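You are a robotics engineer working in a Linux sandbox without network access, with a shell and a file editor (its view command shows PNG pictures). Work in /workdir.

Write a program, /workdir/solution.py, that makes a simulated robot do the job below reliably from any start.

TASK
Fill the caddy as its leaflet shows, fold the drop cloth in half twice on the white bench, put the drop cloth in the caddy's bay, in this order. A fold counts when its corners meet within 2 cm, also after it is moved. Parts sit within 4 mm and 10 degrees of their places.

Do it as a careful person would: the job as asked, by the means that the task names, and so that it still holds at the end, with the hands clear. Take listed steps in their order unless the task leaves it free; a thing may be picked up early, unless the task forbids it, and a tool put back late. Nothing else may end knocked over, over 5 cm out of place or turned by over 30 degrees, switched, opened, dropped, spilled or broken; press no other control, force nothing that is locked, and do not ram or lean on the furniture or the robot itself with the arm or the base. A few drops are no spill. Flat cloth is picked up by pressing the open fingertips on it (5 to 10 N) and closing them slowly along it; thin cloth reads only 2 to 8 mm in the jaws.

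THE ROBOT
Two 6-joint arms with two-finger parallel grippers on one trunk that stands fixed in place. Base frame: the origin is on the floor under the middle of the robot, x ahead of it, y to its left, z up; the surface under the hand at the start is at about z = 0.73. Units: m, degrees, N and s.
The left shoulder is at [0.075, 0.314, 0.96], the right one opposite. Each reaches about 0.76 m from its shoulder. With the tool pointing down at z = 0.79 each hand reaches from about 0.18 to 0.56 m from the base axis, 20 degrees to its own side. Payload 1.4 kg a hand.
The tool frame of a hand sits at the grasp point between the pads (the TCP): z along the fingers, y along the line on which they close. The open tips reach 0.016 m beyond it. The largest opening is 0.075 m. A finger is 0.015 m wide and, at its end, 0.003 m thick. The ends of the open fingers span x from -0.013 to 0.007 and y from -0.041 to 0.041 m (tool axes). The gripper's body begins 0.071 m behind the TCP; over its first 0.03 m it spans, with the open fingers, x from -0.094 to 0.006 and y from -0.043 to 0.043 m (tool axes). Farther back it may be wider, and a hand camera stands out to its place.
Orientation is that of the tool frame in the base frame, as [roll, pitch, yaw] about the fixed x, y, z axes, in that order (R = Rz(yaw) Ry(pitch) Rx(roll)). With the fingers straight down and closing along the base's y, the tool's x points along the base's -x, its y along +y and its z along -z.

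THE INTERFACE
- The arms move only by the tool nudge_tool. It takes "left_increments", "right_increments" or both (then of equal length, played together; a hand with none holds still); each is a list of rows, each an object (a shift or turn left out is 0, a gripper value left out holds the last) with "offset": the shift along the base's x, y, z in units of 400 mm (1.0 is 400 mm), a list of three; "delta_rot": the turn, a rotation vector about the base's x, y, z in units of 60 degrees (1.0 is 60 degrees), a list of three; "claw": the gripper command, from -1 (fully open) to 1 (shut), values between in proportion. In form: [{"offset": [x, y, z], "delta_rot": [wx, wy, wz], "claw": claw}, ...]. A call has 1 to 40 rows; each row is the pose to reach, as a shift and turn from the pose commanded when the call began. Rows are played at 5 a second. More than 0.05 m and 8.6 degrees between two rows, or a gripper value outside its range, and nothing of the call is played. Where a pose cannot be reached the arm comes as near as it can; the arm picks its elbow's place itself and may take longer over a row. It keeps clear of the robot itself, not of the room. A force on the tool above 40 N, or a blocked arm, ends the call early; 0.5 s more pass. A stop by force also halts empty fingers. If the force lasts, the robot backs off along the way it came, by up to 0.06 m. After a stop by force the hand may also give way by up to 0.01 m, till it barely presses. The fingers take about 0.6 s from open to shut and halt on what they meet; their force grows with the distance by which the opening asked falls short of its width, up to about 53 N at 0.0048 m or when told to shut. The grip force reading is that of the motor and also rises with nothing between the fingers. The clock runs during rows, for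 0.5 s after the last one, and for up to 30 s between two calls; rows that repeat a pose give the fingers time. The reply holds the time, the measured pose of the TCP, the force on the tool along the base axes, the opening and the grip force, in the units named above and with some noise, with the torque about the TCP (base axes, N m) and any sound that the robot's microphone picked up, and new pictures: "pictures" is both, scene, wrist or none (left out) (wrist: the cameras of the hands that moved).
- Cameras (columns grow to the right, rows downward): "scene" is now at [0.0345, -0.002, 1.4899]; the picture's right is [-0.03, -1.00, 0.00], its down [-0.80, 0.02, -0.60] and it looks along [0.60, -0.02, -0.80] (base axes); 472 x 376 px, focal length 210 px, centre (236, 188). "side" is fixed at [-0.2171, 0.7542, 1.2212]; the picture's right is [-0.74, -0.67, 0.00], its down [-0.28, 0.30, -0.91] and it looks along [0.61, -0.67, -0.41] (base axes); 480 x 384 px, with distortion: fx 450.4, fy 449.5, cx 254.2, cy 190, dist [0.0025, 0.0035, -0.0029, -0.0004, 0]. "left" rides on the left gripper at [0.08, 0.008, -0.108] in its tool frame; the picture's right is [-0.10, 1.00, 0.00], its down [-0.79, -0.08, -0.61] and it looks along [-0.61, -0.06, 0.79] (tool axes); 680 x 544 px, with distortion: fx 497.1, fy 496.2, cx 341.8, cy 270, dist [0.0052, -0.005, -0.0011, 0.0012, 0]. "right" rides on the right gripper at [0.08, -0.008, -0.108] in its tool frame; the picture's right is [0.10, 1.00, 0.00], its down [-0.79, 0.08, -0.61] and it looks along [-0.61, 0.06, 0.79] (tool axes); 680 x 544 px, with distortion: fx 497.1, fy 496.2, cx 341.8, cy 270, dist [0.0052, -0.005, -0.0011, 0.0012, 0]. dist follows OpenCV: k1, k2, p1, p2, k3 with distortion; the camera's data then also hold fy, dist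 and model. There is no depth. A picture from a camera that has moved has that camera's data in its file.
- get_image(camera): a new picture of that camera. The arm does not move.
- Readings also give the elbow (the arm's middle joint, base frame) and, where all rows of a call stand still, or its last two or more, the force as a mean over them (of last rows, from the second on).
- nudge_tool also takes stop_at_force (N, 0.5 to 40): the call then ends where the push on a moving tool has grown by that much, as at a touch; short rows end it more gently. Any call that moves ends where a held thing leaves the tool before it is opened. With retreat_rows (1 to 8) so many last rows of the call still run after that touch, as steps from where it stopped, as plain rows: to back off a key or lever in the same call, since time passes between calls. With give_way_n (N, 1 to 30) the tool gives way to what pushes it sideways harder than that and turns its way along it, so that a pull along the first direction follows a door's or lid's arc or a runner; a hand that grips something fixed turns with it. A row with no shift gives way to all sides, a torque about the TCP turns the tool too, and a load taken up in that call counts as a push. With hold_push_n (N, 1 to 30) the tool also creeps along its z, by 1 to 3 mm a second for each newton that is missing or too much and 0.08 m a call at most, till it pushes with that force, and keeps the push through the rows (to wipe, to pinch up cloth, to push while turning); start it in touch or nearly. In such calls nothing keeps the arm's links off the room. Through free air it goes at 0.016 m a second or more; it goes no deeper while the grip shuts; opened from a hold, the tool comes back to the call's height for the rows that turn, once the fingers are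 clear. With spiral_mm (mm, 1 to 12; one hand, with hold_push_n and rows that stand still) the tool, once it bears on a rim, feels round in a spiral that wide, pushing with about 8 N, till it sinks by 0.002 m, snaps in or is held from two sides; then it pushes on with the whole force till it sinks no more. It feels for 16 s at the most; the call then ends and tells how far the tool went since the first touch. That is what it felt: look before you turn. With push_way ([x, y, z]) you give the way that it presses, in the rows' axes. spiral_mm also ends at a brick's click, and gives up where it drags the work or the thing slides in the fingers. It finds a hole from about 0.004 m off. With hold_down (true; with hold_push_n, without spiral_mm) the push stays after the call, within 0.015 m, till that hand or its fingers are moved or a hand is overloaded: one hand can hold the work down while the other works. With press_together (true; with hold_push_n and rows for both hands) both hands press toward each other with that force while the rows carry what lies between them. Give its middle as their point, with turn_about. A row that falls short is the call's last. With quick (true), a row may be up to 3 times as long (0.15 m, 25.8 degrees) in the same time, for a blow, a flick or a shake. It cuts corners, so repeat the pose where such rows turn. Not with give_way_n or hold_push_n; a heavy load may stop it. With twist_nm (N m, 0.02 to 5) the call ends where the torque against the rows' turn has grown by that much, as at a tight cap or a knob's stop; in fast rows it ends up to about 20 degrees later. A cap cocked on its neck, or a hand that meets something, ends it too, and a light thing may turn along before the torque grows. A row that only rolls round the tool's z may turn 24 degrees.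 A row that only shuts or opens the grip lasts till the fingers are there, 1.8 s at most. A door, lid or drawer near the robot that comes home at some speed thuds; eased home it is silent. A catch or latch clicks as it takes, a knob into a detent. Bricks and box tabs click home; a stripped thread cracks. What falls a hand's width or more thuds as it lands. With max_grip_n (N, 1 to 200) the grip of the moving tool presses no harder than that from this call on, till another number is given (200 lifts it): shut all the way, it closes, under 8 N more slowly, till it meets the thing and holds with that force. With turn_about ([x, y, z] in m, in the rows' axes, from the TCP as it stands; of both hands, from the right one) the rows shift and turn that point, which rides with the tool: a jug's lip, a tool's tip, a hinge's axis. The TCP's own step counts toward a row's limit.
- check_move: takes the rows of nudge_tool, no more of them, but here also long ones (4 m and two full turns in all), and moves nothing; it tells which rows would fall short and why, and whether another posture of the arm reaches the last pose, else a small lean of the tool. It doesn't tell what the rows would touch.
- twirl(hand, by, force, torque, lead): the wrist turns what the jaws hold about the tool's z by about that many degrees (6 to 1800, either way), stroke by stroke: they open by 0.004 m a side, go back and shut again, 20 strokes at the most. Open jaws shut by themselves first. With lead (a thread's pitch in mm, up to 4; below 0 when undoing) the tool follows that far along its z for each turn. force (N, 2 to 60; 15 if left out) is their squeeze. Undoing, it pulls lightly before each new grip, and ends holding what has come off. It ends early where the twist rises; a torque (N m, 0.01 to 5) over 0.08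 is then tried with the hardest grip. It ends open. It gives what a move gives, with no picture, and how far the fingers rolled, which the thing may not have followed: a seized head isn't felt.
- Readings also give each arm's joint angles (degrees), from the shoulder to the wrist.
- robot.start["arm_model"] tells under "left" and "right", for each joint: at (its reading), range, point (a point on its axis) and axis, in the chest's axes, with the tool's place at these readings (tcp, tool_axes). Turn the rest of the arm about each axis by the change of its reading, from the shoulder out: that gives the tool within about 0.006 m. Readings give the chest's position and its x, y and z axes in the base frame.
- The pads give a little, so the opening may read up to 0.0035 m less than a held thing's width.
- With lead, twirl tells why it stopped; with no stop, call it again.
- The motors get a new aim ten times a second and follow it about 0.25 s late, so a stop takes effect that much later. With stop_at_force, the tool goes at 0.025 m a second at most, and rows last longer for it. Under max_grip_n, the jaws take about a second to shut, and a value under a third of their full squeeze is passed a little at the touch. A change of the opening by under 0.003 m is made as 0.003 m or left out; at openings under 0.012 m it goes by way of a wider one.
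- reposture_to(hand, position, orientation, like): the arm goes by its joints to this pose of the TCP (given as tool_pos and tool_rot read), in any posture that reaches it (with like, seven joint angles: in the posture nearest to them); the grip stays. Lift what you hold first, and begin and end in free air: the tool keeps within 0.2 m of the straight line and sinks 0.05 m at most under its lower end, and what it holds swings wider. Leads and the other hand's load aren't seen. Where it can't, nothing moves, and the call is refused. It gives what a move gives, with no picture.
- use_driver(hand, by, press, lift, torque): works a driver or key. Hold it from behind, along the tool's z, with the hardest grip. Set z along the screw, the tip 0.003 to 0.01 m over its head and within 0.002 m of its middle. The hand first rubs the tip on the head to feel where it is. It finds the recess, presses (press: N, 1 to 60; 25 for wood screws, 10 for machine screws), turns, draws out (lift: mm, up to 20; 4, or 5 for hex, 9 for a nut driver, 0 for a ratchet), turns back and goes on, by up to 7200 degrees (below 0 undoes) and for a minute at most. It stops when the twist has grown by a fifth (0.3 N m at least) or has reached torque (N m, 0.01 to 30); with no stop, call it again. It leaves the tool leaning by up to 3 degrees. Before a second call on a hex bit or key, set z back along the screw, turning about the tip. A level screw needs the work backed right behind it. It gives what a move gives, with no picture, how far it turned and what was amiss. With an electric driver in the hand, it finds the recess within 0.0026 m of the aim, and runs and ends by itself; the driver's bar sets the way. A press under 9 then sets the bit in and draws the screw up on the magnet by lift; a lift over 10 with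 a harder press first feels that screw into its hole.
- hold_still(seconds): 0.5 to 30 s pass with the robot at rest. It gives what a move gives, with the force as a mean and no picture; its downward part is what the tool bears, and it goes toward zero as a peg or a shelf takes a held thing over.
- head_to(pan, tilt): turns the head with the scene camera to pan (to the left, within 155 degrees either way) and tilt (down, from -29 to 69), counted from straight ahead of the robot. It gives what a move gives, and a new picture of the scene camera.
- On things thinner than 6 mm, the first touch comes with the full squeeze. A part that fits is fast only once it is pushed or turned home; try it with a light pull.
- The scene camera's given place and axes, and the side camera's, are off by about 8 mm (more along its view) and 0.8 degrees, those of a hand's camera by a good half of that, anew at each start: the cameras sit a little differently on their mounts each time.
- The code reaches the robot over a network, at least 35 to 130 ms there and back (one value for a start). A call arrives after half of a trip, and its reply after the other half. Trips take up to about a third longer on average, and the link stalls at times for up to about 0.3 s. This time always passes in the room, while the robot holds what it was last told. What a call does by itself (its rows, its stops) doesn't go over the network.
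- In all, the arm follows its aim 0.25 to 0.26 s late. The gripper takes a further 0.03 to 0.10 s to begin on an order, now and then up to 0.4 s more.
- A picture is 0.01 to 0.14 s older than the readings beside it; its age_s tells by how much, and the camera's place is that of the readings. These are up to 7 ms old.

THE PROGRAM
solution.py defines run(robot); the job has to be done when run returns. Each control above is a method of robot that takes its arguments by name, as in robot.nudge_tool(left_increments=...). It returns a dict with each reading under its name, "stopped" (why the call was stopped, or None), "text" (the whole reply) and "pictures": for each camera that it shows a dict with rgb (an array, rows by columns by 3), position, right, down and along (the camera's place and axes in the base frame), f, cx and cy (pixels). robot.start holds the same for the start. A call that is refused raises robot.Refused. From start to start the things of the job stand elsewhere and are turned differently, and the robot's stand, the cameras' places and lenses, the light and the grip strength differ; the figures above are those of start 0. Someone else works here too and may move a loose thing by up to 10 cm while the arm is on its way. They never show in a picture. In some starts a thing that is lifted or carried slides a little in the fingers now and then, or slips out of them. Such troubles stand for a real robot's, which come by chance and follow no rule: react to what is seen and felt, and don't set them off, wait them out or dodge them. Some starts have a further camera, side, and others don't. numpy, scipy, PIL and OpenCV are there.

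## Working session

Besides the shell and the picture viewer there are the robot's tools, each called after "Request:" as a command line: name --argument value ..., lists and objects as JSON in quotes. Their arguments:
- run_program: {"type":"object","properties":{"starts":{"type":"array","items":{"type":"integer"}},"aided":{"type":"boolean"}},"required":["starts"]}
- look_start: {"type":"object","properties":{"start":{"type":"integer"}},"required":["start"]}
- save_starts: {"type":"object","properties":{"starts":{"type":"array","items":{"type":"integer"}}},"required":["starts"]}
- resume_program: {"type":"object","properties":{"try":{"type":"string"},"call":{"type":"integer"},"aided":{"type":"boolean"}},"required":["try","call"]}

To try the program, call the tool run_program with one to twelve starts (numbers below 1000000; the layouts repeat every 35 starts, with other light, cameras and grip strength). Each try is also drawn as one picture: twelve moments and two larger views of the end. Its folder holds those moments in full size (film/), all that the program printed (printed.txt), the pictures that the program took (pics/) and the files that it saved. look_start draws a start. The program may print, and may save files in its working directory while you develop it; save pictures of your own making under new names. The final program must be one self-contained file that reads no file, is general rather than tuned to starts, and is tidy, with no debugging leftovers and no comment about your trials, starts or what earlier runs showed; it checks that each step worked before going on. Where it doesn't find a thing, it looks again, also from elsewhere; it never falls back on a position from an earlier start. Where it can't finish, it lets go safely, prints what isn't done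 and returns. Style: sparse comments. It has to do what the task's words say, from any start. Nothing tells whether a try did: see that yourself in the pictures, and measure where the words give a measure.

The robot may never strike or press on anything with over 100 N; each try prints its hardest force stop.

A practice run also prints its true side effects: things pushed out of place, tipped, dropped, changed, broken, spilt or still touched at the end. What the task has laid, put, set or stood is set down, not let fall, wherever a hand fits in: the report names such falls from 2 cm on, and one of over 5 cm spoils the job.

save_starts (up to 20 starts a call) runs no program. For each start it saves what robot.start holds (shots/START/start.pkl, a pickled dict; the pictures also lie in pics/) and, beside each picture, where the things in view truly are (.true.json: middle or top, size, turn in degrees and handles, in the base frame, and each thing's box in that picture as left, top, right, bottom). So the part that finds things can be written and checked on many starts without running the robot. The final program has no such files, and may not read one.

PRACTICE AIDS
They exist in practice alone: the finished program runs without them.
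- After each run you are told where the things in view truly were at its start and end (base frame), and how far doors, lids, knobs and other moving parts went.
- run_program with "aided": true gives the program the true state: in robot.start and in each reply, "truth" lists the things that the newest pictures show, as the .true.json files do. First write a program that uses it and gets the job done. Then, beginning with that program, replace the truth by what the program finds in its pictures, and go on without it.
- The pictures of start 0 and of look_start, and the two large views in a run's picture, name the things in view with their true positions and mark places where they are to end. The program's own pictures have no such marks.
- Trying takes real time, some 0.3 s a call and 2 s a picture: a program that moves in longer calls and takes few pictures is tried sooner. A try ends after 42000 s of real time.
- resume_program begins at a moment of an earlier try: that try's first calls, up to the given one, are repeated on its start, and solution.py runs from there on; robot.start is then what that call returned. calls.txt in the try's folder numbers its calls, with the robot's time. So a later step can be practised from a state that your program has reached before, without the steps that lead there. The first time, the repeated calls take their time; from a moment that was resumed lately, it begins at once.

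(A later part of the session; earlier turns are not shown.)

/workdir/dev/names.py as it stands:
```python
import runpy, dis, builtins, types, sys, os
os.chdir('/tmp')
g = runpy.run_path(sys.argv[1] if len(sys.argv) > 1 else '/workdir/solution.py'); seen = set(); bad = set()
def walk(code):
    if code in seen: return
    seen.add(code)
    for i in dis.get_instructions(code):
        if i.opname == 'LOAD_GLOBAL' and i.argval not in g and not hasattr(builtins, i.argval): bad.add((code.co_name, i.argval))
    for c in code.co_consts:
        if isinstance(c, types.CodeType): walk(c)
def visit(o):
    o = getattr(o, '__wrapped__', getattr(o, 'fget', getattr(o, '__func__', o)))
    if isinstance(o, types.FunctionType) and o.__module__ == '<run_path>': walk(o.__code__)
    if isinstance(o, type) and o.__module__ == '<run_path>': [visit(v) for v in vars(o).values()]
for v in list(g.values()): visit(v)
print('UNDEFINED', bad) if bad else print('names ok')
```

```bash
cd /workdir; ls; cat mk.sh; wc -l src/*.py
```

```text
__pycache__
dev
exp
log.txt
mk.sh
pics
runs
shots
solution.py
src
src_ctx19
src_ctx21
src_ctx22
src_ctx23
src_ctx24
src_ctx26
start0
states
tile.py
v
#!/bin/bash
# mk.sh driver... : src + dev harness + experiment driver(s) -> solution.py ;  mk.sh final : the tidy program
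cd /workdir
if [ "$1" = final ]; then cat src/*.py | grep -v '#D$' > solution.py
else cat src/*.py dev/rec.py $(for d in "$@"; do echo dev/$d.py; done) > solution.py; fi
python -m py_compile solution.py && python dev/names.py
   120 src/a_base.py
   250 src/b_arm.py
   193 src/c_view.py
   299 src/d_marks.py
   171 src/e_world.py
   174 src/f_hands.py
   293 src/g_parts.py
   145 src/h_grasp.py
   348 src/i_fill.py
   141 src/p_cloth.py
   260 src/q_fold.py
    51 src/r_job.py
  2445 total
```

```bash
cd /workdir; cat src/q_fold.py
```

```text
# -------------------------------------------------------- folding the cloth

EMPTY, TWO_LAYERS, FOUR_LAYERS = 0.0008, 0.0025, 0.0038


class Folder(Filler):
    """Folds the cloth by lifting its middle and draping it, and carries it by its corners."""

    def plan(self, *wanted, **options):
        poses, lack = fit_attitudes(self.world, *wanted, **options)
        if lack > 0.016:
            raise Trouble('the hands have no room at the cloth')
        return poses

    def stance(self, wishes, firmness, width, pressing=False):
        """A pose for each hand's wish of fingertips and attitude."""
        tips = {arm: [tip + 0.03 * UP * pressing, tip] for arm, (tip, _) in wishes.items()}
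        poses = self.plan(tips, {arm: [wish] * 2 for arm, (_, wish) in wishes.items()}, np.array(firmness), width, pressing)
        return {arm: (p[1], R[1]) for arm, (p, R) in poses.items()}

    def locate(self, guess, reach, spots, height, lean=0.0):
        """The cloth near where it is expected. Each hand looks from over its spot along its heading, if need be from elsewhere."""
        for higher, swing in ((0, 0), (0.05, 0.4), (0.05, -0.4)):
            wishes = {arm: (spot + (height + higher) * UP, attitude(heading + swing, lean)) for arm, (spot, heading) in spots.items()}
            with suppress(Trouble):
                goals = self.stance(wishes, 1, OPEN)
                self.travel(goals, openings=dict.fromkeys(goals, OPEN), rest=2, pictures='wrist')
                found, share = fit_landmark(guess, [self.picture(arm) for arm in goals], reach)
                report(self, 'located', found, share)  #D
                if share > 0.4:
                    return found
        raise Trouble('the cloth does not lie as it should')

    def bear_down(self, arms, force, **options):
        return self.send({arm: list(np.linspace(arm.aim, arm.pushing(-force * UP), 4)[1:]) for arm in arms}, max_grip_n=200, **options)

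    def lift_fingers(self, poses):
        self.send({arm: list(np.linspace(arm.aim, arm.q + arm.lag[:, 0], 3)) for arm in poses})
        self.move({arm: arm.line([arm.raised(p, R, p[2] + 0.008)]) for arm, (p, R) in poses.items()}, 0.25, rest=1)

    def press_on(self, arm, pose, cloth, spot, force):
        """Press the open fingertips on the cloth, again and again till the picture shows them on the spot."""
        p, R = pose
        for attempt in range(7):
            self.reach({arm: arm.raised(p, R, p[2] + 0.007)}, 0.001, speed=0.25)
            self.move({arm: arm.line([(p - 0.004 * UP, R)])}, 0.15, free=False)
            self.bear_down([arm], force, pictures='wrist')
            seen = fingertips_on(cloth, self.picture(arm), spot[2])
            report(self, 'set', arm, cloth, seen, spot)  #D
            error = at_height(cloth.world(seen) - cloth.world(spot), 0) if seen is not None else 0 * UP
            if attempt == 6 or abs(error @ R[:, 1]) < 0.001 + 0.0002 * attempt and norm(error) < 0.0028 + 0.0003 * attempt:
                return p, R
            self.lift_fingers({arm: (p, R)})
            p = p - (0.8 if attempt < 1 else 0.5) * error

    def set_fingers(self, cloth, pinches, force):
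        """Each hand in turn comes to press where its pinch is to be."""
        poses = self.stance({arm: (cloth.world(spot), attitude(cloth.place[2] + heading, radians(lean)))
                             for arm, (spot, heading, lean, _) in pinches.items()}, [3, 1, 1], 0.04, pressing=True)
        for arm, (p, R) in poses.items():
            self.travel({arm: arm.raised(p, R, p[2] + 0.04)}, stay=True, openings={arm: pinches[arm][-1]})
        self.reach({arm: arm.raised(p, R, p[2] + 0.016) for arm, (p, R) in poses.items()}, tries=1)
        return {arm: self.press_on(arm, pose, cloth, pinches[arm][0], force) for arm, pose in poses.items()}

    def pinch(self, poses, force):
        """Close the pressing fingertips along the cloth and lift it a little; a hand that stays empty presses harder."""
        openings = {arm: arm.opening for arm in poses}
        for _ in range(3):
            for _ in range(3):
                widest = max(arm.width for arm in poses)
                if self.grip(dict.fromkeys(poses, 0), max(2, round(widest / 0.007))) or max(arm.width for arm in poses) < 0.004:
                    break
                self.bear_down(poses, force, openings={arm: arm.width for arm in poses})
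            note(self, 'closed', *poses)  #D
            self.lift_fingers(poses)
            report(self, 'pinched')  #D
            poses, force = {arm: pose for arm, pose in poses.items() if arm.width < EMPTY}, force + 2
            if not poses:
                return
            self.grip({arm: openings[arm] + 0.003 for arm in poses}, 4)
            self.move({arm: arm.line([(p - 0.004 * UP, R)]) for arm, (p, R) in poses.items()}, 0.15, free=False)
            self.bear_down(poses, force)
        raise Trouble('the fingers get no hold of the cloth')

    def shift_grip(self, arm, shift):
        """Take the ridge that a pinch has raised a little farther on."""
        p, R = arm.pose()
        self.grip({arm: 0.022}, 3)
        self.reach({arm: (p + shift, R)}, speed=0.2)
        self.grip({arm: 0}, 4)
        self.move({arm: arm.line([(p + at_height(shift, 0.002), R)])}, 0.2, rest=1)
        report(self, 'pinched')  #D

    def carry(self, poses, stages):
        """Lead the hands through the poses, in stages that each end at a pose and have a speed."""
        first = 1
        for last, speed in stages:
            for _ in range(3):
                arrived = self.move({arm: arm.line(list(zip(p, R))[first:last + 1]) for arm, (p, R) in poses.items()}, speed, rest=2)
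                if min(arm.width for arm in poses) < EMPTY:
                    raise Trouble('the cloth has slipped from the fingers')
                if arrived:
                    break
                first += min(last - first, 1 + sum(norm(p[first:last + 1] - arm.pose()[0], axis=1) for arm, (p, _) in poses.items()).argmin())
            report(self, 'carried', last, poses)  #D
            if max(norm(arm.pose()[0] - p[last]) for arm, (p, _) in poses.items()) > 0.03:
                raise Blocked('the hands were stopped with the cloth')
            first = last + 1

    def drape(self, hang, goal, way, spin, drag, twist=0.0):
        """Lift the cloth till it hangs, turn it, and lay it down along way so that the hands end at goal.

        Letting the right hand trail by twist as the cloth touches down shifts its layers sideways.
        """
        starts = {arm: present(arm) for arm in self.arms}
        middle = np.mean([tip for tip, _ in starts.values()], 0)
        begin, top = goal - (hang + drag + 0.02) * way, BENCH + hang + 0.024
        bent, end = at_height(begin + 0.04 * way, top - 0.042), at_height(goal, BENCH + 0.009)
        centres = [at_height(middle, z) for z in (middle[2], BENCH + 0.25 * hang, BENCH + 0.65 * hang)]
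        centres += [*np.linspace(at_height(middle, top), at_height(begin, top), 4), at_height(begin, top - 0.012), *np.linspace(bent, end, 5)]
        turns = spin * np.clip((np.arange(13) - 3) / 3, 0, 1)
        trailing, twists = np.interp(range(13), (8, 12), (0, radians(35))), np.interp(range(13), (2, 6, 8, 12), (0, twist, twist, 0))
        tips, wishes = {}, {}
        for arm, (tip, (heading, *lean)) in starts.items():
            tips[arm] = centres + about(UP, turns) @ at_height(tip - middle, 0) + np.outer(twists, 0.008 * arm.side * UP)
            leans = about(UP, turns) @ [*lean, 0] - np.outer(trailing + twists * (arm is self.right), way)
            wishes[arm] = np.c_[heading + turns, leans[:, :2]]
        weights = np.array([(10, 10, 10)] + [(0.8, 0.4, 0.4)] * 5 + [(1.2, 2.5, 0.6)] * 3 + [(0.8, 0.4, 0.4)] * 4)
        self.carry(self.plan(tips, wishes, weights, 0, yaw=bearing(way)), ((3, 0.5), (6, 0.5), (8, 0.25), (12, 0.4)))

    def release(self, arms, aside, opening=0.024):
        """Open the fingers and draw them out of the cloth."""
        self.grip(dict.fromkeys(arms, opening), 2)
        paths = {}
        for arm in arms:
            p, R = arm.pose()
            out = p - 0.025 * R[:, 2] + 0.012 * aside
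            paths[arm] = arm.line([arm.raised(out, R, out[2] + height) for height in (0.001, 0.05)])
        self.move(paths, 0.4)

    def find_sheet(self):
        self.park(*self.arms)
        sheet = follow_landmark(self.world.sheet, self.look_round(0, 56), radians(np.arange(-24, 25, 4)))
        spots = {arm: (sheet.world([0, 0.135 * arm.side, 0]), sheet.place[2] - arm.side * pi / 2) for arm in self.arms}
        return self.locate(sheet, 0.05, spots, 0.2)

    def fold_once(self, sheet):
        """Gives the folded cloth as it lies."""
        site = first_site(self.world, *self.arms)
        yaw, way = site.place[2], level(site.place[2])
        pinches = {arm: ((0, (Sheet.HALF[1] - 0.018) * arm.side, 0.001), -arm.side * pi / 2, 15, 0.042) for arm in self.arms}
        self.pinch(self.set_fingers(sheet, pinches, 6), 6)
        self.drape(0.1855, site.world([0.185, 0, 0]), way, yaw - sheet.place[2], 0.03, radians(12))
        self.release(self.arms, way)
        self.park(self.right)
        return self.locate(site, 0.06, {self.left: (site.world([-0.02, 0, 0]), yaw)}, 0.17)

    def fold_again(self, half):
        """The left hand keeps hold of the new crease. Gives the folded cloth as it lies."""
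        site = second_site(self.world, self.right)
        yaw, way = site.place[2], level(site.place[2] + pi / 2)
        left, right = self.arms
        pinches = {right: ((0.178, -0.0005, 0.003), pi, 26, 0.043), left: ((0.019, -0.0003, 0.002), 0, 27, 0.0405)}
        self.pinch(self.set_fingers(half, pinches, 9), 9)
        if left.width < TWO_LAYERS:
            self.shift_grip(left, 0.012 * level(half.place[2]) - 0.003 * UP)
        if left.width < TWO_LAYERS:
            raise Trouble('the fingers hold only the upper layer of the cloth')
        self.drape(0.128, site.world([0.0915, 0.135, 0]), way, yaw - half.place[2], 0.025)
        self.release([right], way)
        self.rest_crease(way)
        return self.locate(site, 0.025, {self.right: (site.world([-0.025, -0.035, 0]), yaw + 0.7)}, 0.1, 0.3)

    def rest_crease(self, way):
        """Let the folded cloth lie by itself for a moment, and take the loop of its crease again."""
        left, (p, R) = self.left, self.left.pose()
        astride = p + 0.003 * way + (0.018 * abs(R[2, 1]) - 0.004) * UP, R
        self.grip({left: 0.014}, 2)
        self.move({left: left.line([astride])}, 0.15, {left: 0.036}, free=False)
        self.move({left: left.line([(astride[0] - 0.02 * R[:, 2], R)])}, 0.25, rest=6)
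        report(self, 'bench')  #D
        self.reach({left: astride}, tries=1, speed=0.2, rest=1)
        self.grip({left: 0.018}, 3)
        self.reach({left: (p, R)}, tries=1, speed=0.15)
        self.grip({left: 0}, 4)
        report(self, 'again')  #D

    def take_corners(self, quarter):
        """The left hand raises the crease till the corners stand up as a flap, and the right takes them by their faces."""
        left, right = self.arms
        corner, (crease, held) = quarter.world([0.004, 0.008, 0]), present(left)
        edge = unit(at_height(crease - 0.012 * level(quarter.place[2]) - corner, 0))
        slant = radians(50)
        heading = bearing(edge) - slant
        base = level(heading)
        length, inset = (crease - corner) @ edge + 0.003, (crease - corner) @ np.cross(edge, UP)
        top = corner + (length * cos(slant) + inset * sin(slant)) * base + (length * sin(slant) - inset * cos(slant) + 0.008) * UP
        spot = corner + 0.034 * base + 0.017 * UP
        poses = self.stance({right: (spot, attitude(heading, radians(45))), left: (top, attitude(heading - 0.3, radians(25), heading + pi))},
                            [[[2]], [[0.6]]], 0.07)
        p, R = poses[right]
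        self.travel({right: tip_pose(spot - 0.05 * base + 0.06 * UP, attitude_of(R) - np.r_[0, 0.25 * base[:2]])})
        rising = [tip_pose(crease + t * (top - crease), held + t * wrap(attitude_of(poses[left][1]) - held)) for t in (0.25, 0.5, 0.75, 1)]
        self.move({left: left.line(rising)}, 0.4)
        self.reach({left: rising[-1]}, tries=1)
        self.reach({right: (p - 0.032 * base + 0.02 * UP, R)}, tries=1)
        for deeper in (0, 0.008, 0.016):
            self.reach({right: (p + deeper * base, R)}, tries=2, speed=0.3, openings={right: OPEN})
            self.grip({right: 0}, 6)
            self.send({right: [right.aim] * 2}, {right: 0})
            report(self, 'corners', deeper)  #D
            if right.width > FOUR_LAYERS:
                break
            self.grip({right: OPEN}, 4)
        else:
            raise Trouble('the fingers do not get all corners of the cloth')
        self.move({left: left.line(rising[-2::-1])}, 0.5)
        self.release([left], edge)
        self.park(left)

    def laying(self, goal):
        """The way on which the right hand hangs the cloth and lays it down at goal, and how awkward that is."""
        tip, (heading, *lean) = present(self.right)
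        inward = goal.frame[1] @ unit(np.array([0.18, 0.115, 0]))
        end = goal.world([0.02, 0.033, goal.floor + 0.011])
        begin, hanging = end + 0.182 * inward, BENCH + goal.floor + 0.207
        top = hanging + (0.09 if goal.floor else 0.035)
        over = at_height(tip + 0.07 * unit(np.r_[lean, 0]), top)
        tips = [*np.linspace(tip, over, 4), *np.linspace(over, at_height(begin, top), 4)[1:]]
        tips += [at_height(begin + t * (end - begin), hanging + drop * (end[2] - hanging))
                 for t, drop in ((0, 0), (0.2, 0.15), (0.5, 0.45), (0.8, 0.78), (1, 1))]
        last = unwound(self.right, end, bearing(inward) + pi / 2)
        keys = [np.r_[heading, lean], np.r_[heading, np.multiply(lean, 0.3)], attitude(last, 0.4, bearing(inward)), attitude(last, 0.8, bearing(inward))]
        wishes = np.stack([np.interp(range(12), (0, 3, 6, 8, 11), np.repeat(column, (1, 1, 2, 1))) for column in np.transpose(keys)], 1)
        weights = np.array([(10, 10, 10)] + [(1, 0.4, 0.4)] * 10 + [(1.5, 1, 1)])
        poses, lack = fit_attitudes(self.world, {self.right: tips}, {self.right: wishes}, weights, 0.01)
        change = wrap(attitude_of(poses[self.right][1][-1]) - wishes[-1])
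        return 100 * lack + abs(change[0]) + norm(change[1:]), poses, goal

    def lay(self, *goals):
        """Lay the cloth down at the handiest of the goals, and give that."""
        cost, poses, goal = min((self.laying(goal) for goal in goals), key=lambda option: option[0])
        log('   GAPS cost %.2f' % cost)  #D
        if cost > 3.5:
            raise Trouble('the hand has no room to lay the cloth down')
        self.carry(poses, ((3, 0.5), (7, 0.5), (11, 0.35)))
        return goal

    def stow(self):
        self.refind_caddy()
        caddy = self.world.caddy
        goal = self.lay(*(Quarter([*caddy.world([0.065 * side, 0.055 - 0.09 * side, 0])[:2], caddy.place[2] + side * pi / 2], Caddy.FLOOR)
                          for side in (1, -1)))
        self.release([self.right], 0 * UP, 0.016)
        report(self, 'bay')  #D
        middle = goal.world([0.09, 0.065, 0])
        heading = bearing(middle - self.right.base)
        return self.locate(goal, 0.04, {self.right: (middle - 0.08 * level(heading), heading)}, 0.2)
```

```bash
cd /workdir; cat src/b_arm.py src/p_cloth.py src/r_job.py
```

```text
class Arm:
    """One arm: its calibration, and commands that lead each joint by its friction lag."""

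    def __init__(self, name, start):
        self.name = name
        self.side = 1 if name == 'left' else -1
        self.base = np.array([0.06, 0.3 * self.side, 0])
        self.offsets, self.shift, self.tilt = np.zeros(6), np.zeros(3), np.zeros(3)
        self.read(start)
        self.aim = self.q.copy()
        self.opening = OPEN
        self.lag = np.stack([np.zeros(6), radians([0.25, 1.1, 0.8, 0.6, 0.7, 0.7])], 1)
        self.lag_cov = np.tile(np.diag(radians([0.3, 0.25]) ** 2), (6, 1, 1))
        camera = start['pictures'][name]
        p, R = forward(self.base, self.q)[:2]
        self.eye = R.T @ (camera['position'] - p), R.T @ camera_axes(camera)
        self.attempt, self.failures, self.shyness = None, [], 0

    @contextmanager
    def wary(self):
        """If the step fails, keep away from the pose that was attempted, and from the trunk if the arm was stopped."""
        try:
            yield
        except Trouble as trouble:
            log('TROUBLE', trouble)  #D
            self.failures.append(self.attempt)
            self.shyness += 0.005 * isinstance(trouble, Blocked)

    def take_heart(self):
        self.failures, self.shyness = [], 0

    def read(self, reply):
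        R = Rotation.from_euler('xyz', reply[self.name + '_tool_rot'], degrees=True).as_matrix()
        self.q = inverse(self.base, np.array(reply[self.name + '_tool_pos']), R)
        self.width = reply[self.name + '_width']
        self.force = np.array(reply[self.name + '_contact_force'])

    @property
    def mount(self):
        """The shift and turn by which the whole arm is off."""
        pivot, R = self.base + 0.96 * UP, turn(self.tilt + [0.002 * self.side, -0.015, 0])
        return pivot - R @ pivot + self.shift, R

    def chain(self, q=None):
        """Like forward, but as the arm truly stands."""
        origin, M = self.mount
        p, R, points, axes = forward(self.base, (self.q if q is None else q) + self.offsets)
        return p @ M.T + origin, M @ R, points @ M.T + origin, axes @ M.T

    def pose(self, q=None):
        return self.chain(q)[:2]

    def joints(self, p, R):
        origin, M = self.mount
        return inverse(self.base, (p - origin) @ M, M.T @ R) - self.offsets

    def slack(self, p, R):
        """How far the joints stay from their limits, in radians; negative out of reach."""
        return margins(self.joints(p, R)).min(-1)

    def jacobian(self, point):
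        """How a point that rides with the tool moves with each joint."""
        _, _, origins, axes = self.chain()
        return np.cross(axes, point - origins).T

    def raised(self, p, R, z):
        """The pose lifted to at least that height, and drawn in as far as the reach demands."""
        if z <= p[2]:
            return p, R
        points = at_height(p, z) - np.outer(np.arange(0, 0.15, 0.005), level(bearing(p - self.base)))
        return points[np.argmax(self.slack(points, R) > 0.03)], R

    def line(self, poses, start=None):
        """Joint path along straight lines through the poses."""
        q = self.q if start is None else start
        path, (p0, R0) = [q[None]], self.pose(q)
        for p, R in poses:
            w = turn_of(R @ R0.T)
            t = np.linspace(0, 1, 2 + int(max(norm(p - p0) / 0.01, norm(w) / 0.04)))[1:, None]
            path.append(self.joints(p0 + t * (p - p0), turn(t * w) @ R0))
            p0, R0 = p, R
        return self.checked(np.vstack(path))

    def arc(self, pose, start=None):
        """Joint path that turns all joints evenly."""
        q, goal = self.q if start is None else start, self.joints(*pose)
        return self.checked(np.linspace(q, goal, 2 + int(np.abs(goal - q).max() / 0.03)))

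    def checked(self, path):
        if (margins(path[1:]) + [0, 0, 0.2, 0, 0, 0]).min() < -0.07:
            raise Trouble(f'the {self.name} hand cannot reach')
        return path

    def effort(self, path):
        """Progress along a joint path, in rows at full speed."""
        p, R = forward(self.base, path)[:2]
        shifts, turns = norm(np.diff(p, axis=0), axis=1), norm(turn_of(R[1:] @ R[:-1].mT), axis=1)
        return np.r_[0, np.cumsum(np.maximum(shifts / 0.04, turns / 0.125) + 1e-6)]

    def lead(self, path):
        """Commands that drag the joints along the path."""
        middle, half = self.lag.T
        aims, aim, q = [], self.aim, self.q
        for goal in path:
            moving = np.abs(goal - q) > 0.08 * half + radians(0.02)
            aim = np.where(moving, goal + middle + half * np.sign(goal - q), aim)
            q = np.where(moving, goal, q)
            aims.append(np.clip(aim, JOINT_LOW, JOINT_HIGH))
        return aims

    def pushing(self, force):
        """The command with which the fingertips press with this force where they are."""
        p, R, origins, axes = forward(self.base, self.q + self.offsets)
        give = np.cross(axes, p + 0.014 * R[:, 2] - origins) @ force / STIFFNESS
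        middle, half = self.lag.T
        return self.q + middle + give + np.clip(give, -half, half)

    def learn(self, before, aims):
        """Update each joint's dead band from the lag that is left after a free move."""
        middle, half = self.lag.T
        if np.abs(self.aim - self.q - middle).max() > radians(5):
            return
        q, way = before, np.zeros(6)
        for aim in aims:
            dragged = np.clip(q, aim - middle - half, aim - middle + half)
            way = np.where(np.abs(dragged - q) > 1e-4, np.sign(dragged - q), way)
            q = dragged
        for j in np.flatnonzero(way):
            h = np.array([1, way[j]])
            travel = min(np.abs(self.q - before).max(), 0.5)
            cov = self.lag_cov[j] + np.diag(radians([0.3, 0.15]) ** 2) * (travel + 0.02)
            gain = cov @ h / (h @ cov @ h + radians(0.15) ** 2)
            self.lag[j] += gain * (self.aim[j] - self.q[j] - h @ self.lag[j])
            self.lag_cov[j] = cov - np.outer(gain, h @ cov)
        self.lag[:, 1] = np.clip(self.lag[:, 1], radians(0.1), radians(2))
        self.lag[:, 0] = np.clip(self.lag[:, 0], *(self.aim - self.q + np.outer([-1.2, 1.2], self.lag[:, 1])))

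    def forget_aim(self):
        """The robot has reset its command to about where the arm is."""
        self.aim = self.q.copy()
        self.lag[:, 0] = 0
        self.lag_cov[:] = np.diag(radians([0.6, 0.1]) ** 2)


def camera_axes(picture):
    u, _, vt = np.linalg.svd(np.c_[picture['right'], picture['down'], picture['along']])
    return u @ vt


class Body:
    """Plays joint paths on the robot."""

    def __init__(self, robot):
        self.robot = robot
        self.left, self.right = self.arms = Arm('left', robot.start), Arm('right', robot.start)
        self.reply = robot.start

    def call(self, control, **arguments):
        self.reply = getattr(self.robot, control)(**arguments)
        for arm in self.arms:
            arm.read(self.reply)
        return self.reply

    def send(self, aims, openings=None, **options):
        """One call through the commanded joint angles; steps that are too long are split."""
        poses = {arm: [forward(arm.base, q)[:2] for q in [arm.aim, *aims[arm]]] for arm in aims}
        count = len(next(iter(aims.values())))
        widths = {arm: np.r_[arm.opening, np.broadcast_to((openings or {}).get(arm, arm.opening), count)] for arm in aims}
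        rows = {arm: [] for arm in aims}
        for i in range(count):
            steps = {arm: (way[i + 1][0] - way[i][0], turn_of(way[i + 1][1] @ way[i][1].T)) for arm, way in poses.items()}
            parts = 1 + int(max(max(norm(d) / 0.049, norm(w) / 0.147) for d, w in steps.values()))
            for arm, (d, w) in steps.items():
                p, R = poses[arm][i]
                rows[arm] += [(p + t * d, turn(t * w) @ R, widths[arm][i + 1]) for t in np.arange(1, parts + 1) / parts]
        origin = {arm: poses[arm][0] for arm in aims}
        total = len(next(iter(rows.values())))
        for first in range(0, total, 40):
            arguments = dict(options)
            if first + 40 < total:
                arguments.pop('pictures', None)
            for arm in aims:
                p0, R0 = origin[arm]
                arguments[arm.name + '_increments'] = [
                    {'offset': ((p - p0) / 0.4).tolist(), 'delta_rot': (turn_of(R @ R0.T) * 3 / pi).tolist(),
                     'claw': float(np.clip(1 - 2 * width / OPEN, -1, 1))} for p, R, width in rows[arm][first:first + 40]]
                origin[arm] = rows[arm][first:first + 40][-1][:2]
            reply = self.call('nudge_tool', **arguments)
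            short = [arm for arm in aims if reply['stopped'] or f'{arm.name} hand out of reach' in reply['text']]
            for arm in aims:
                arm.aim, arm.opening = aims[arm][-1], widths[arm][-1]
            for arm in short:
                arm.forget_aim()
            if short:
                return False
        return True

    def move(self, paths, speed=1.0, openings=None, free=True, rest=0, **options):
        """Run joint paths together, easing in and out. False if the robot stopped short."""
        efforts = {arm: arm.effort(path) for arm, path in paths.items()}
        length = max(effort[-1] for effort in efforts.values()) / speed
        pace = [1.0]
        while sum(pace) < length:
            i = np.arange(len(pace) + 1)
            pace = np.minimum(1, np.minimum(0.5 * (i + 1), 0.25 * 2.0 ** i[::-1]))
        t = np.r_[np.cumsum(pace) / sum(pace), np.ones(rest)]
        before = {arm: arm.q for arm in paths}
        aims = {arm: arm.lead(np.stack([np.interp(t * efforts[arm][-1], efforts[arm], joint) for joint in path.T], 1))
                for arm, path in paths.items()}
        done = self.send(aims, openings, **options)
        if done and free:
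            for arm in paths:
                arm.learn(before[arm], aims[arm])
        return done

    def reach(self, goals, within=0.002, tries=3, speed=0.5, **options):
        """Straight to the goal poses, then correct what is left."""
        for _ in range(tries):
            if not self.move({arm: arm.line([pose]) for arm, pose in goals.items()}, speed, **options):
                return False
            goals = {arm: (p, R) for arm, (p, R) in goals.items()
                     if norm(arm.pose()[0] - p) > within or norm(turn_of(arm.pose()[1] @ R.T)) > 10 * within}
            if not goals:
                break
        return True

    def inch(self, arm, *steps, free=True, **options):
        """Turn a few joints by these steps in turn, while their friction holds the others."""
        middle, half = arm.lag.T
        before, q, aims = arm.q, arm.q, []
        for step in steps:
            rows = 2 + int(np.abs(step).max() / 0.015)
            aims += list(q + middle + half * np.sign(step) + np.outer(np.arange(1, rows + 1) / rows, step))
            q = q + step
        done = self.send({arm: aims + aims[-1:]}, **options)
        if done and free:
            arm.learn(before, aims)
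        return done

    def ease(self, *arms):
        """Stop pushing, without moving."""
        return self.send({arm: [arm.q + arm.lag[:, 0]] * 2 for arm in arms})

    def grip(self, openings, rows=1, **options):
        """Change the openings evenly over some rows while the arms stand still."""
        ramps = {arm: np.linspace(min(arm.opening, arm.width) if width < arm.width else arm.width, width, rows + 1)[1:]
                 for arm, width in openings.items()}
        return self.send({arm: [arm.aim] * rows for arm in openings}, ramps, **options)


# ------------------------------------------------------ hands for the cloth

TIP = np.array([0.001, 0, 0.0145])


def attitude(heading, lean, towards=None):
    """A hand's heading, and the level vector by which its fingers lean."""
    heading = np.asarray(heading)
    return np.concatenate([heading[..., None], lean * level(heading if towards is None else towards)[..., :2]], -1)


def attitude_of(R):
    lean = np.arccos(-R[2, 2]) * unit(R[:2, 2])
    return np.r_[bearing(-turn([-lean[1], lean[0], 0]) @ R[:, 0]), lean]


def tip_pose(tips, attitudes):
    """Tool poses whose fingertips rest on these points."""
    heading, x, y = np.moveaxis(attitudes, -1, 0)
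    R = turn(np.stack([y, -x, 0 * x], -1)) @ hand_frame(heading, 0)
    return tips - R @ TIP + UP * 0.0055 * np.abs(R[..., 2, :1]), R


def unwound(arm, point, heading):
    """The heading, within half a turn of the arm's direction to the point."""
    outward = bearing(point - arm.base)
    return outward + wrap(heading - outward)


def present(arm):
    """Where the fingertips are, and the hand's attitude."""
    p, R = arm.pose()
    heading, *lean = attitude_of(R)
    return p + R @ TIP, np.r_[unwound(arm, p, heading), lean]


def shortfalls(world, arm, pose, width, pressing=False):
    """By how much the joints' play and the room round hand and wrist fall short of what is wanted, in metres."""
    q, spheres = arm.joints(*pose), hand_spheres(width)
    spheres = spheres[spheres[:, 2] < -0.01]
    centres, radii = arm_spheres(arm.chain(q), width)
    return [*(0.1 * (0.16 - margins(q))).T, pressing * 0.05 * (-0.85 - q[:, 2]),
            0.016 - trunk_clearance(arm, spheres, *pose), 0.018 - world.clearance(spheres, *pose),
            0.012 - (world.distance(centres[:, WRIST_SPHERES]) - radii[WRIST_SPHERES]).min(-1)]


def fit_attitudes(world, tips, wishes, weights, width, pressing=False, yaw=0.0):
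    """Hand poses along the ways of the fingertips, with attitudes as near to the wishes as reach and room allow.

    The weights are for heading, lean along yaw and lean across it. Also gives the worst shortfall.
    """
    arms, wish = list(tips), np.array(list(wishes.values()))

    def judge(x):
        changes = (x - 10).reshape(wish.shape)
        poses = {arm: tip_pose(np.array(tips[arm]), attitudes) for arm, attitudes in zip(arms, wish + changes)}
        lacks = [lack for arm in arms for lack in shortfalls(world, arm, poses[arm], width, pressing)]
        postures = {arm: arm.q for arm in world.arms if arm.opening == 0} | {arm: arm.joints(*poses[arm]) for arm in arms}
        if len(postures) > 1:
            lacks.append(0.025 - arms_gap(postures, width))
        return changes, poses, np.maximum(lacks, 0)

    def residuals(x):
        changes, poses, lacks = judge(x)
        slopes = [30 * pressing * R[:, 2, 1] for _, R in poses.values()]
        bends = 2 * np.diff(changes, axis=1, prepend=changes[:, :1])
        return np.vstack([150 * lacks, *slopes, *(changes @ about(EAST, yaw) * weights).mT, *bends.mT]).T.ravel()

    # The unknowns are kept away from zero because the solver's steps are relative.
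    x, count = np.full(wish.size, 10.0), wish.shape[1]
    near = np.eye(count) + np.eye(count, k=-1)
    pattern = np.tile(np.kron(near, np.ones((len(residuals(x)) // count, 3))), len(arms))
    fits = []
    for nudges in np.random.default_rng(0).uniform(-0.1, 0.1, (5, len(arms), 1, 3)) * np.arange(5)[:, None, None, None]:
        fits.append(least_squares(residuals, x + np.repeat(nudges, count, 1).ravel(), jac_sparsity=pattern,
                                  bounds=(8.9, 11.1), diff_step=1e-3, max_nfev=40, ftol=1e-3))
        changes, poses, lacks = judge(min(fits, key=lambda fit: fit.cost).x)
        if lacks.max() < 0.004:
            break
    log('   GAPS %.3f' % lacks.max(), np.unravel_index(lacks.argmax(), lacks.shape) if lacks.max() > .004 else '', ' | '.join(' '.join('%d/%d' % (np.degrees(d[0]), np.degrees(norm(d[1:]))) for d in (c[-1:] if count < 5 else c[[3, 6, 9, -1]])) for c in changes))  #D
    return poses, lacks.max()


class Sites:
    """Many places on the bench, to be rated as places for the cloth."""

    def __init__(self, world, xs, ys, yaws):
        self.world = world
        self.x, self.y, self.yaw = (a.ravel() for a in np.meshgrid(xs, ys, radians(yaws)))

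    def at(self, along, across, height=0):
        return np.c_[self.x, self.y, 0 * self.x + BENCH + height] + along * level(self.yaw) + across * level(self.yaw + pi / 2)

    def clutter(self, along, across, front=0.225):
        """How much there is in the way of cloth that lies between these bounds."""
        ground = np.array([self.at(x, y) for x in np.linspace(*along, 9) for y in np.linspace(*across, 9)])
        _, _, board, caddy = self.world.regions(ground)
        return (6 * board.mean(0) + 20 * caddy.mean(0) + 150 * np.maximum(0, 0.012 - self.world.distance(ground + 0.03 * UP).min(0))
                + 100 * np.maximum(0, self.world.sheet.place[0] - front - ground[..., 0].min(0)))

    def strain(self, arm, spot, heading, lean, towards, width, twists=(0,), leans=(0,)):
        """How much a hand lacks of reach and room; at a price it may twist, and lean outwards. Angles in degrees."""
        tips, costs = self.at(*spot), []
        wish = attitude(self.yaw + radians(heading), radians(lean), self.yaw + radians(towards))
        for twist, more in product(twists, leans):
            pose = tip_pose(tips, wish + attitude(0 * self.yaw + radians(twist), radians(more), bearing(tips - arm.base)))
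            costs.append(100 * np.maximum(np.max(shortfalls(self.world, arm, pose, width, spot[2] < 0.005), 0), 0) + (abs(twist) + more) / 30)
        return np.min(costs, 0)

    def off_board(self, along, across):
        """By how much a rectangle's sides come too near to the board."""
        sides = self.world.board.local(np.array([self.at(x, y) for x in np.linspace(*along, 9) for y in across]))
        return np.maximum(0, 0.01 - box_distance(sides, (-0.075, -0.145, -1), (0.075, 0.145, 1)).min(0))

    def best(self, cost):
        i = cost.argmin()
        log('   GAPS SITE %.3f %.3f %.0f cost %.2f' % (self.x[i], self.y[i], np.degrees(self.yaw[i]), cost[i]))  #D
        return self.x[i], self.y[i], self.yaw[i]


def first_site(world, left, right):
    """Where the cloth is to lie after the first fold: aslant between caddy and board, handy for both arms."""
    sites = Sites(world, np.arange(0.3, 0.43, 0.015), np.arange(0, 0.2, 0.01), np.arange(-75, -44, 5))
    sides, give = (-0.15, 0.15), ((0, 15, 30), (0, 15, 30, 45))
    cost = 2 * sites.clutter((-0.03, 0.2), sides, 0.265) + 200 * sites.off_board((0, 0.2), sides) + 60 * sites.off_board((-0.04, 0), sides)
    cost += sites.strain(left, (-0.035, 0.129, 0.18), -90, 20, -40, 0, *give) + sites.strain(left, (0.185, 0.129, 0.009), -90, 10, -90, 0, *give)
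    cost += sites.strain(right, (-0.035, -0.129, 0.18), 90, 23, 140, 0) + sites.strain(right, (0.185, -0.129, 0.009), 90, 20, 120, 0)
    cost += sites.strain(left, (0.017, 0, 0.002), 0, 27, 0, 0.04) + sites.strain(right, (0.178, 0, 0.003), 180, 20, 180, 0.04, (0, -15))
    return Half(sites.best(cost + np.abs(sites.yaw - radians(-50)) + 5 * np.abs(sites.x - 0.345)))


def second_site(world, right):
    """Where the cloth is to lie after the second fold, so that the right hand gets at its crease and its corners."""
    sites = Sites(world, np.arange(0.31, 0.38, 0.015), np.arange(-0.105, 0.12, 0.015), np.arange(-45, 1, 7.5))
    cost = sites.clutter((-0.01, 0.21), (-0.05, 0.155))
    cost += np.min([sites.strain(right, (0.168, 0.128, 0.009), heading, lean, 60, 0) + lean / 40 + (180 - heading) / 60
                    for heading in (165, 145, 125) for lean in (0, 15, 30, 40)], 0)
    cost += np.maximum(sites.strain(right, (0.03, 0.02, 0.016), 35, 42, 35, 0.07), sites.strain(right, (0, 0, 0.04), 35, 42, 35, 0.07))
    return Quarter(sites.best(cost + 2 * np.abs(sites.yaw - radians(-10)) + 10 * np.abs(sites.x - 0.34) + 10 * np.maximum(0, -0.05 - sites.y)))


# ------------------------------------------------------------------ the job

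class Helper(Folder):
    def get_bearings(self):
        for last in (False, False, True):
            try:
                self.world = self.overview()
                return self.find_pots(self.survey())
            except Trouble:
                if last:
                    raise

    def work(self, todo):
        """Do the job, striking each step off the list once it is seen to be done."""
        self.get_bearings()
        self.fill()
        todo.pop(0)
        half = self.fold_once(self.find_sheet())
        todo.pop(0)
        quarter = self.fold_again(half)
        todo.pop(0)
        self.take_corners(quarter)
        self.stow()
        todo.pop(0)

    def retire(self):
        """Lower whatever the hands still hold till it rests, let go, and take the hands away."""
        sinking = holding = [arm for arm in self.arms if arm.opening == 0]
        while sinking := {arm: arm.pose() for arm in sinking if present(arm)[0][2] > BENCH + 0.025}:
            with suppress(Trouble):
                self.move({arm: arm.line([(p - 0.018 * UP, R)]) for arm, (p, R) in sinking.items()}, 0.25, free=False)
            sinking = [arm for arm, (p, _) in sinking.items() if p[2] - arm.pose()[0][2] > 0.005]
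        for arm in holding:
            with suppress(Trouble):
                self.release([arm], 0 * UP, arm.width + 0.016)
        for arm in self.arms if self.world else ():
            with suppress(Trouble):
                self.park(arm)


def run(robot):
    helper = Helper(robot)
    todo = ['filling the caddy', 'the first fold', 'the second fold', "laying the cloth in the caddy's bay"]
    try:
        helper.work(todo)
    except (Trouble, robot.Refused) as trouble:
        print(f'Not done: {", ".join(todo)}; {trouble}.')
    with suppress(robot.Refused):
        helper.retire()
```

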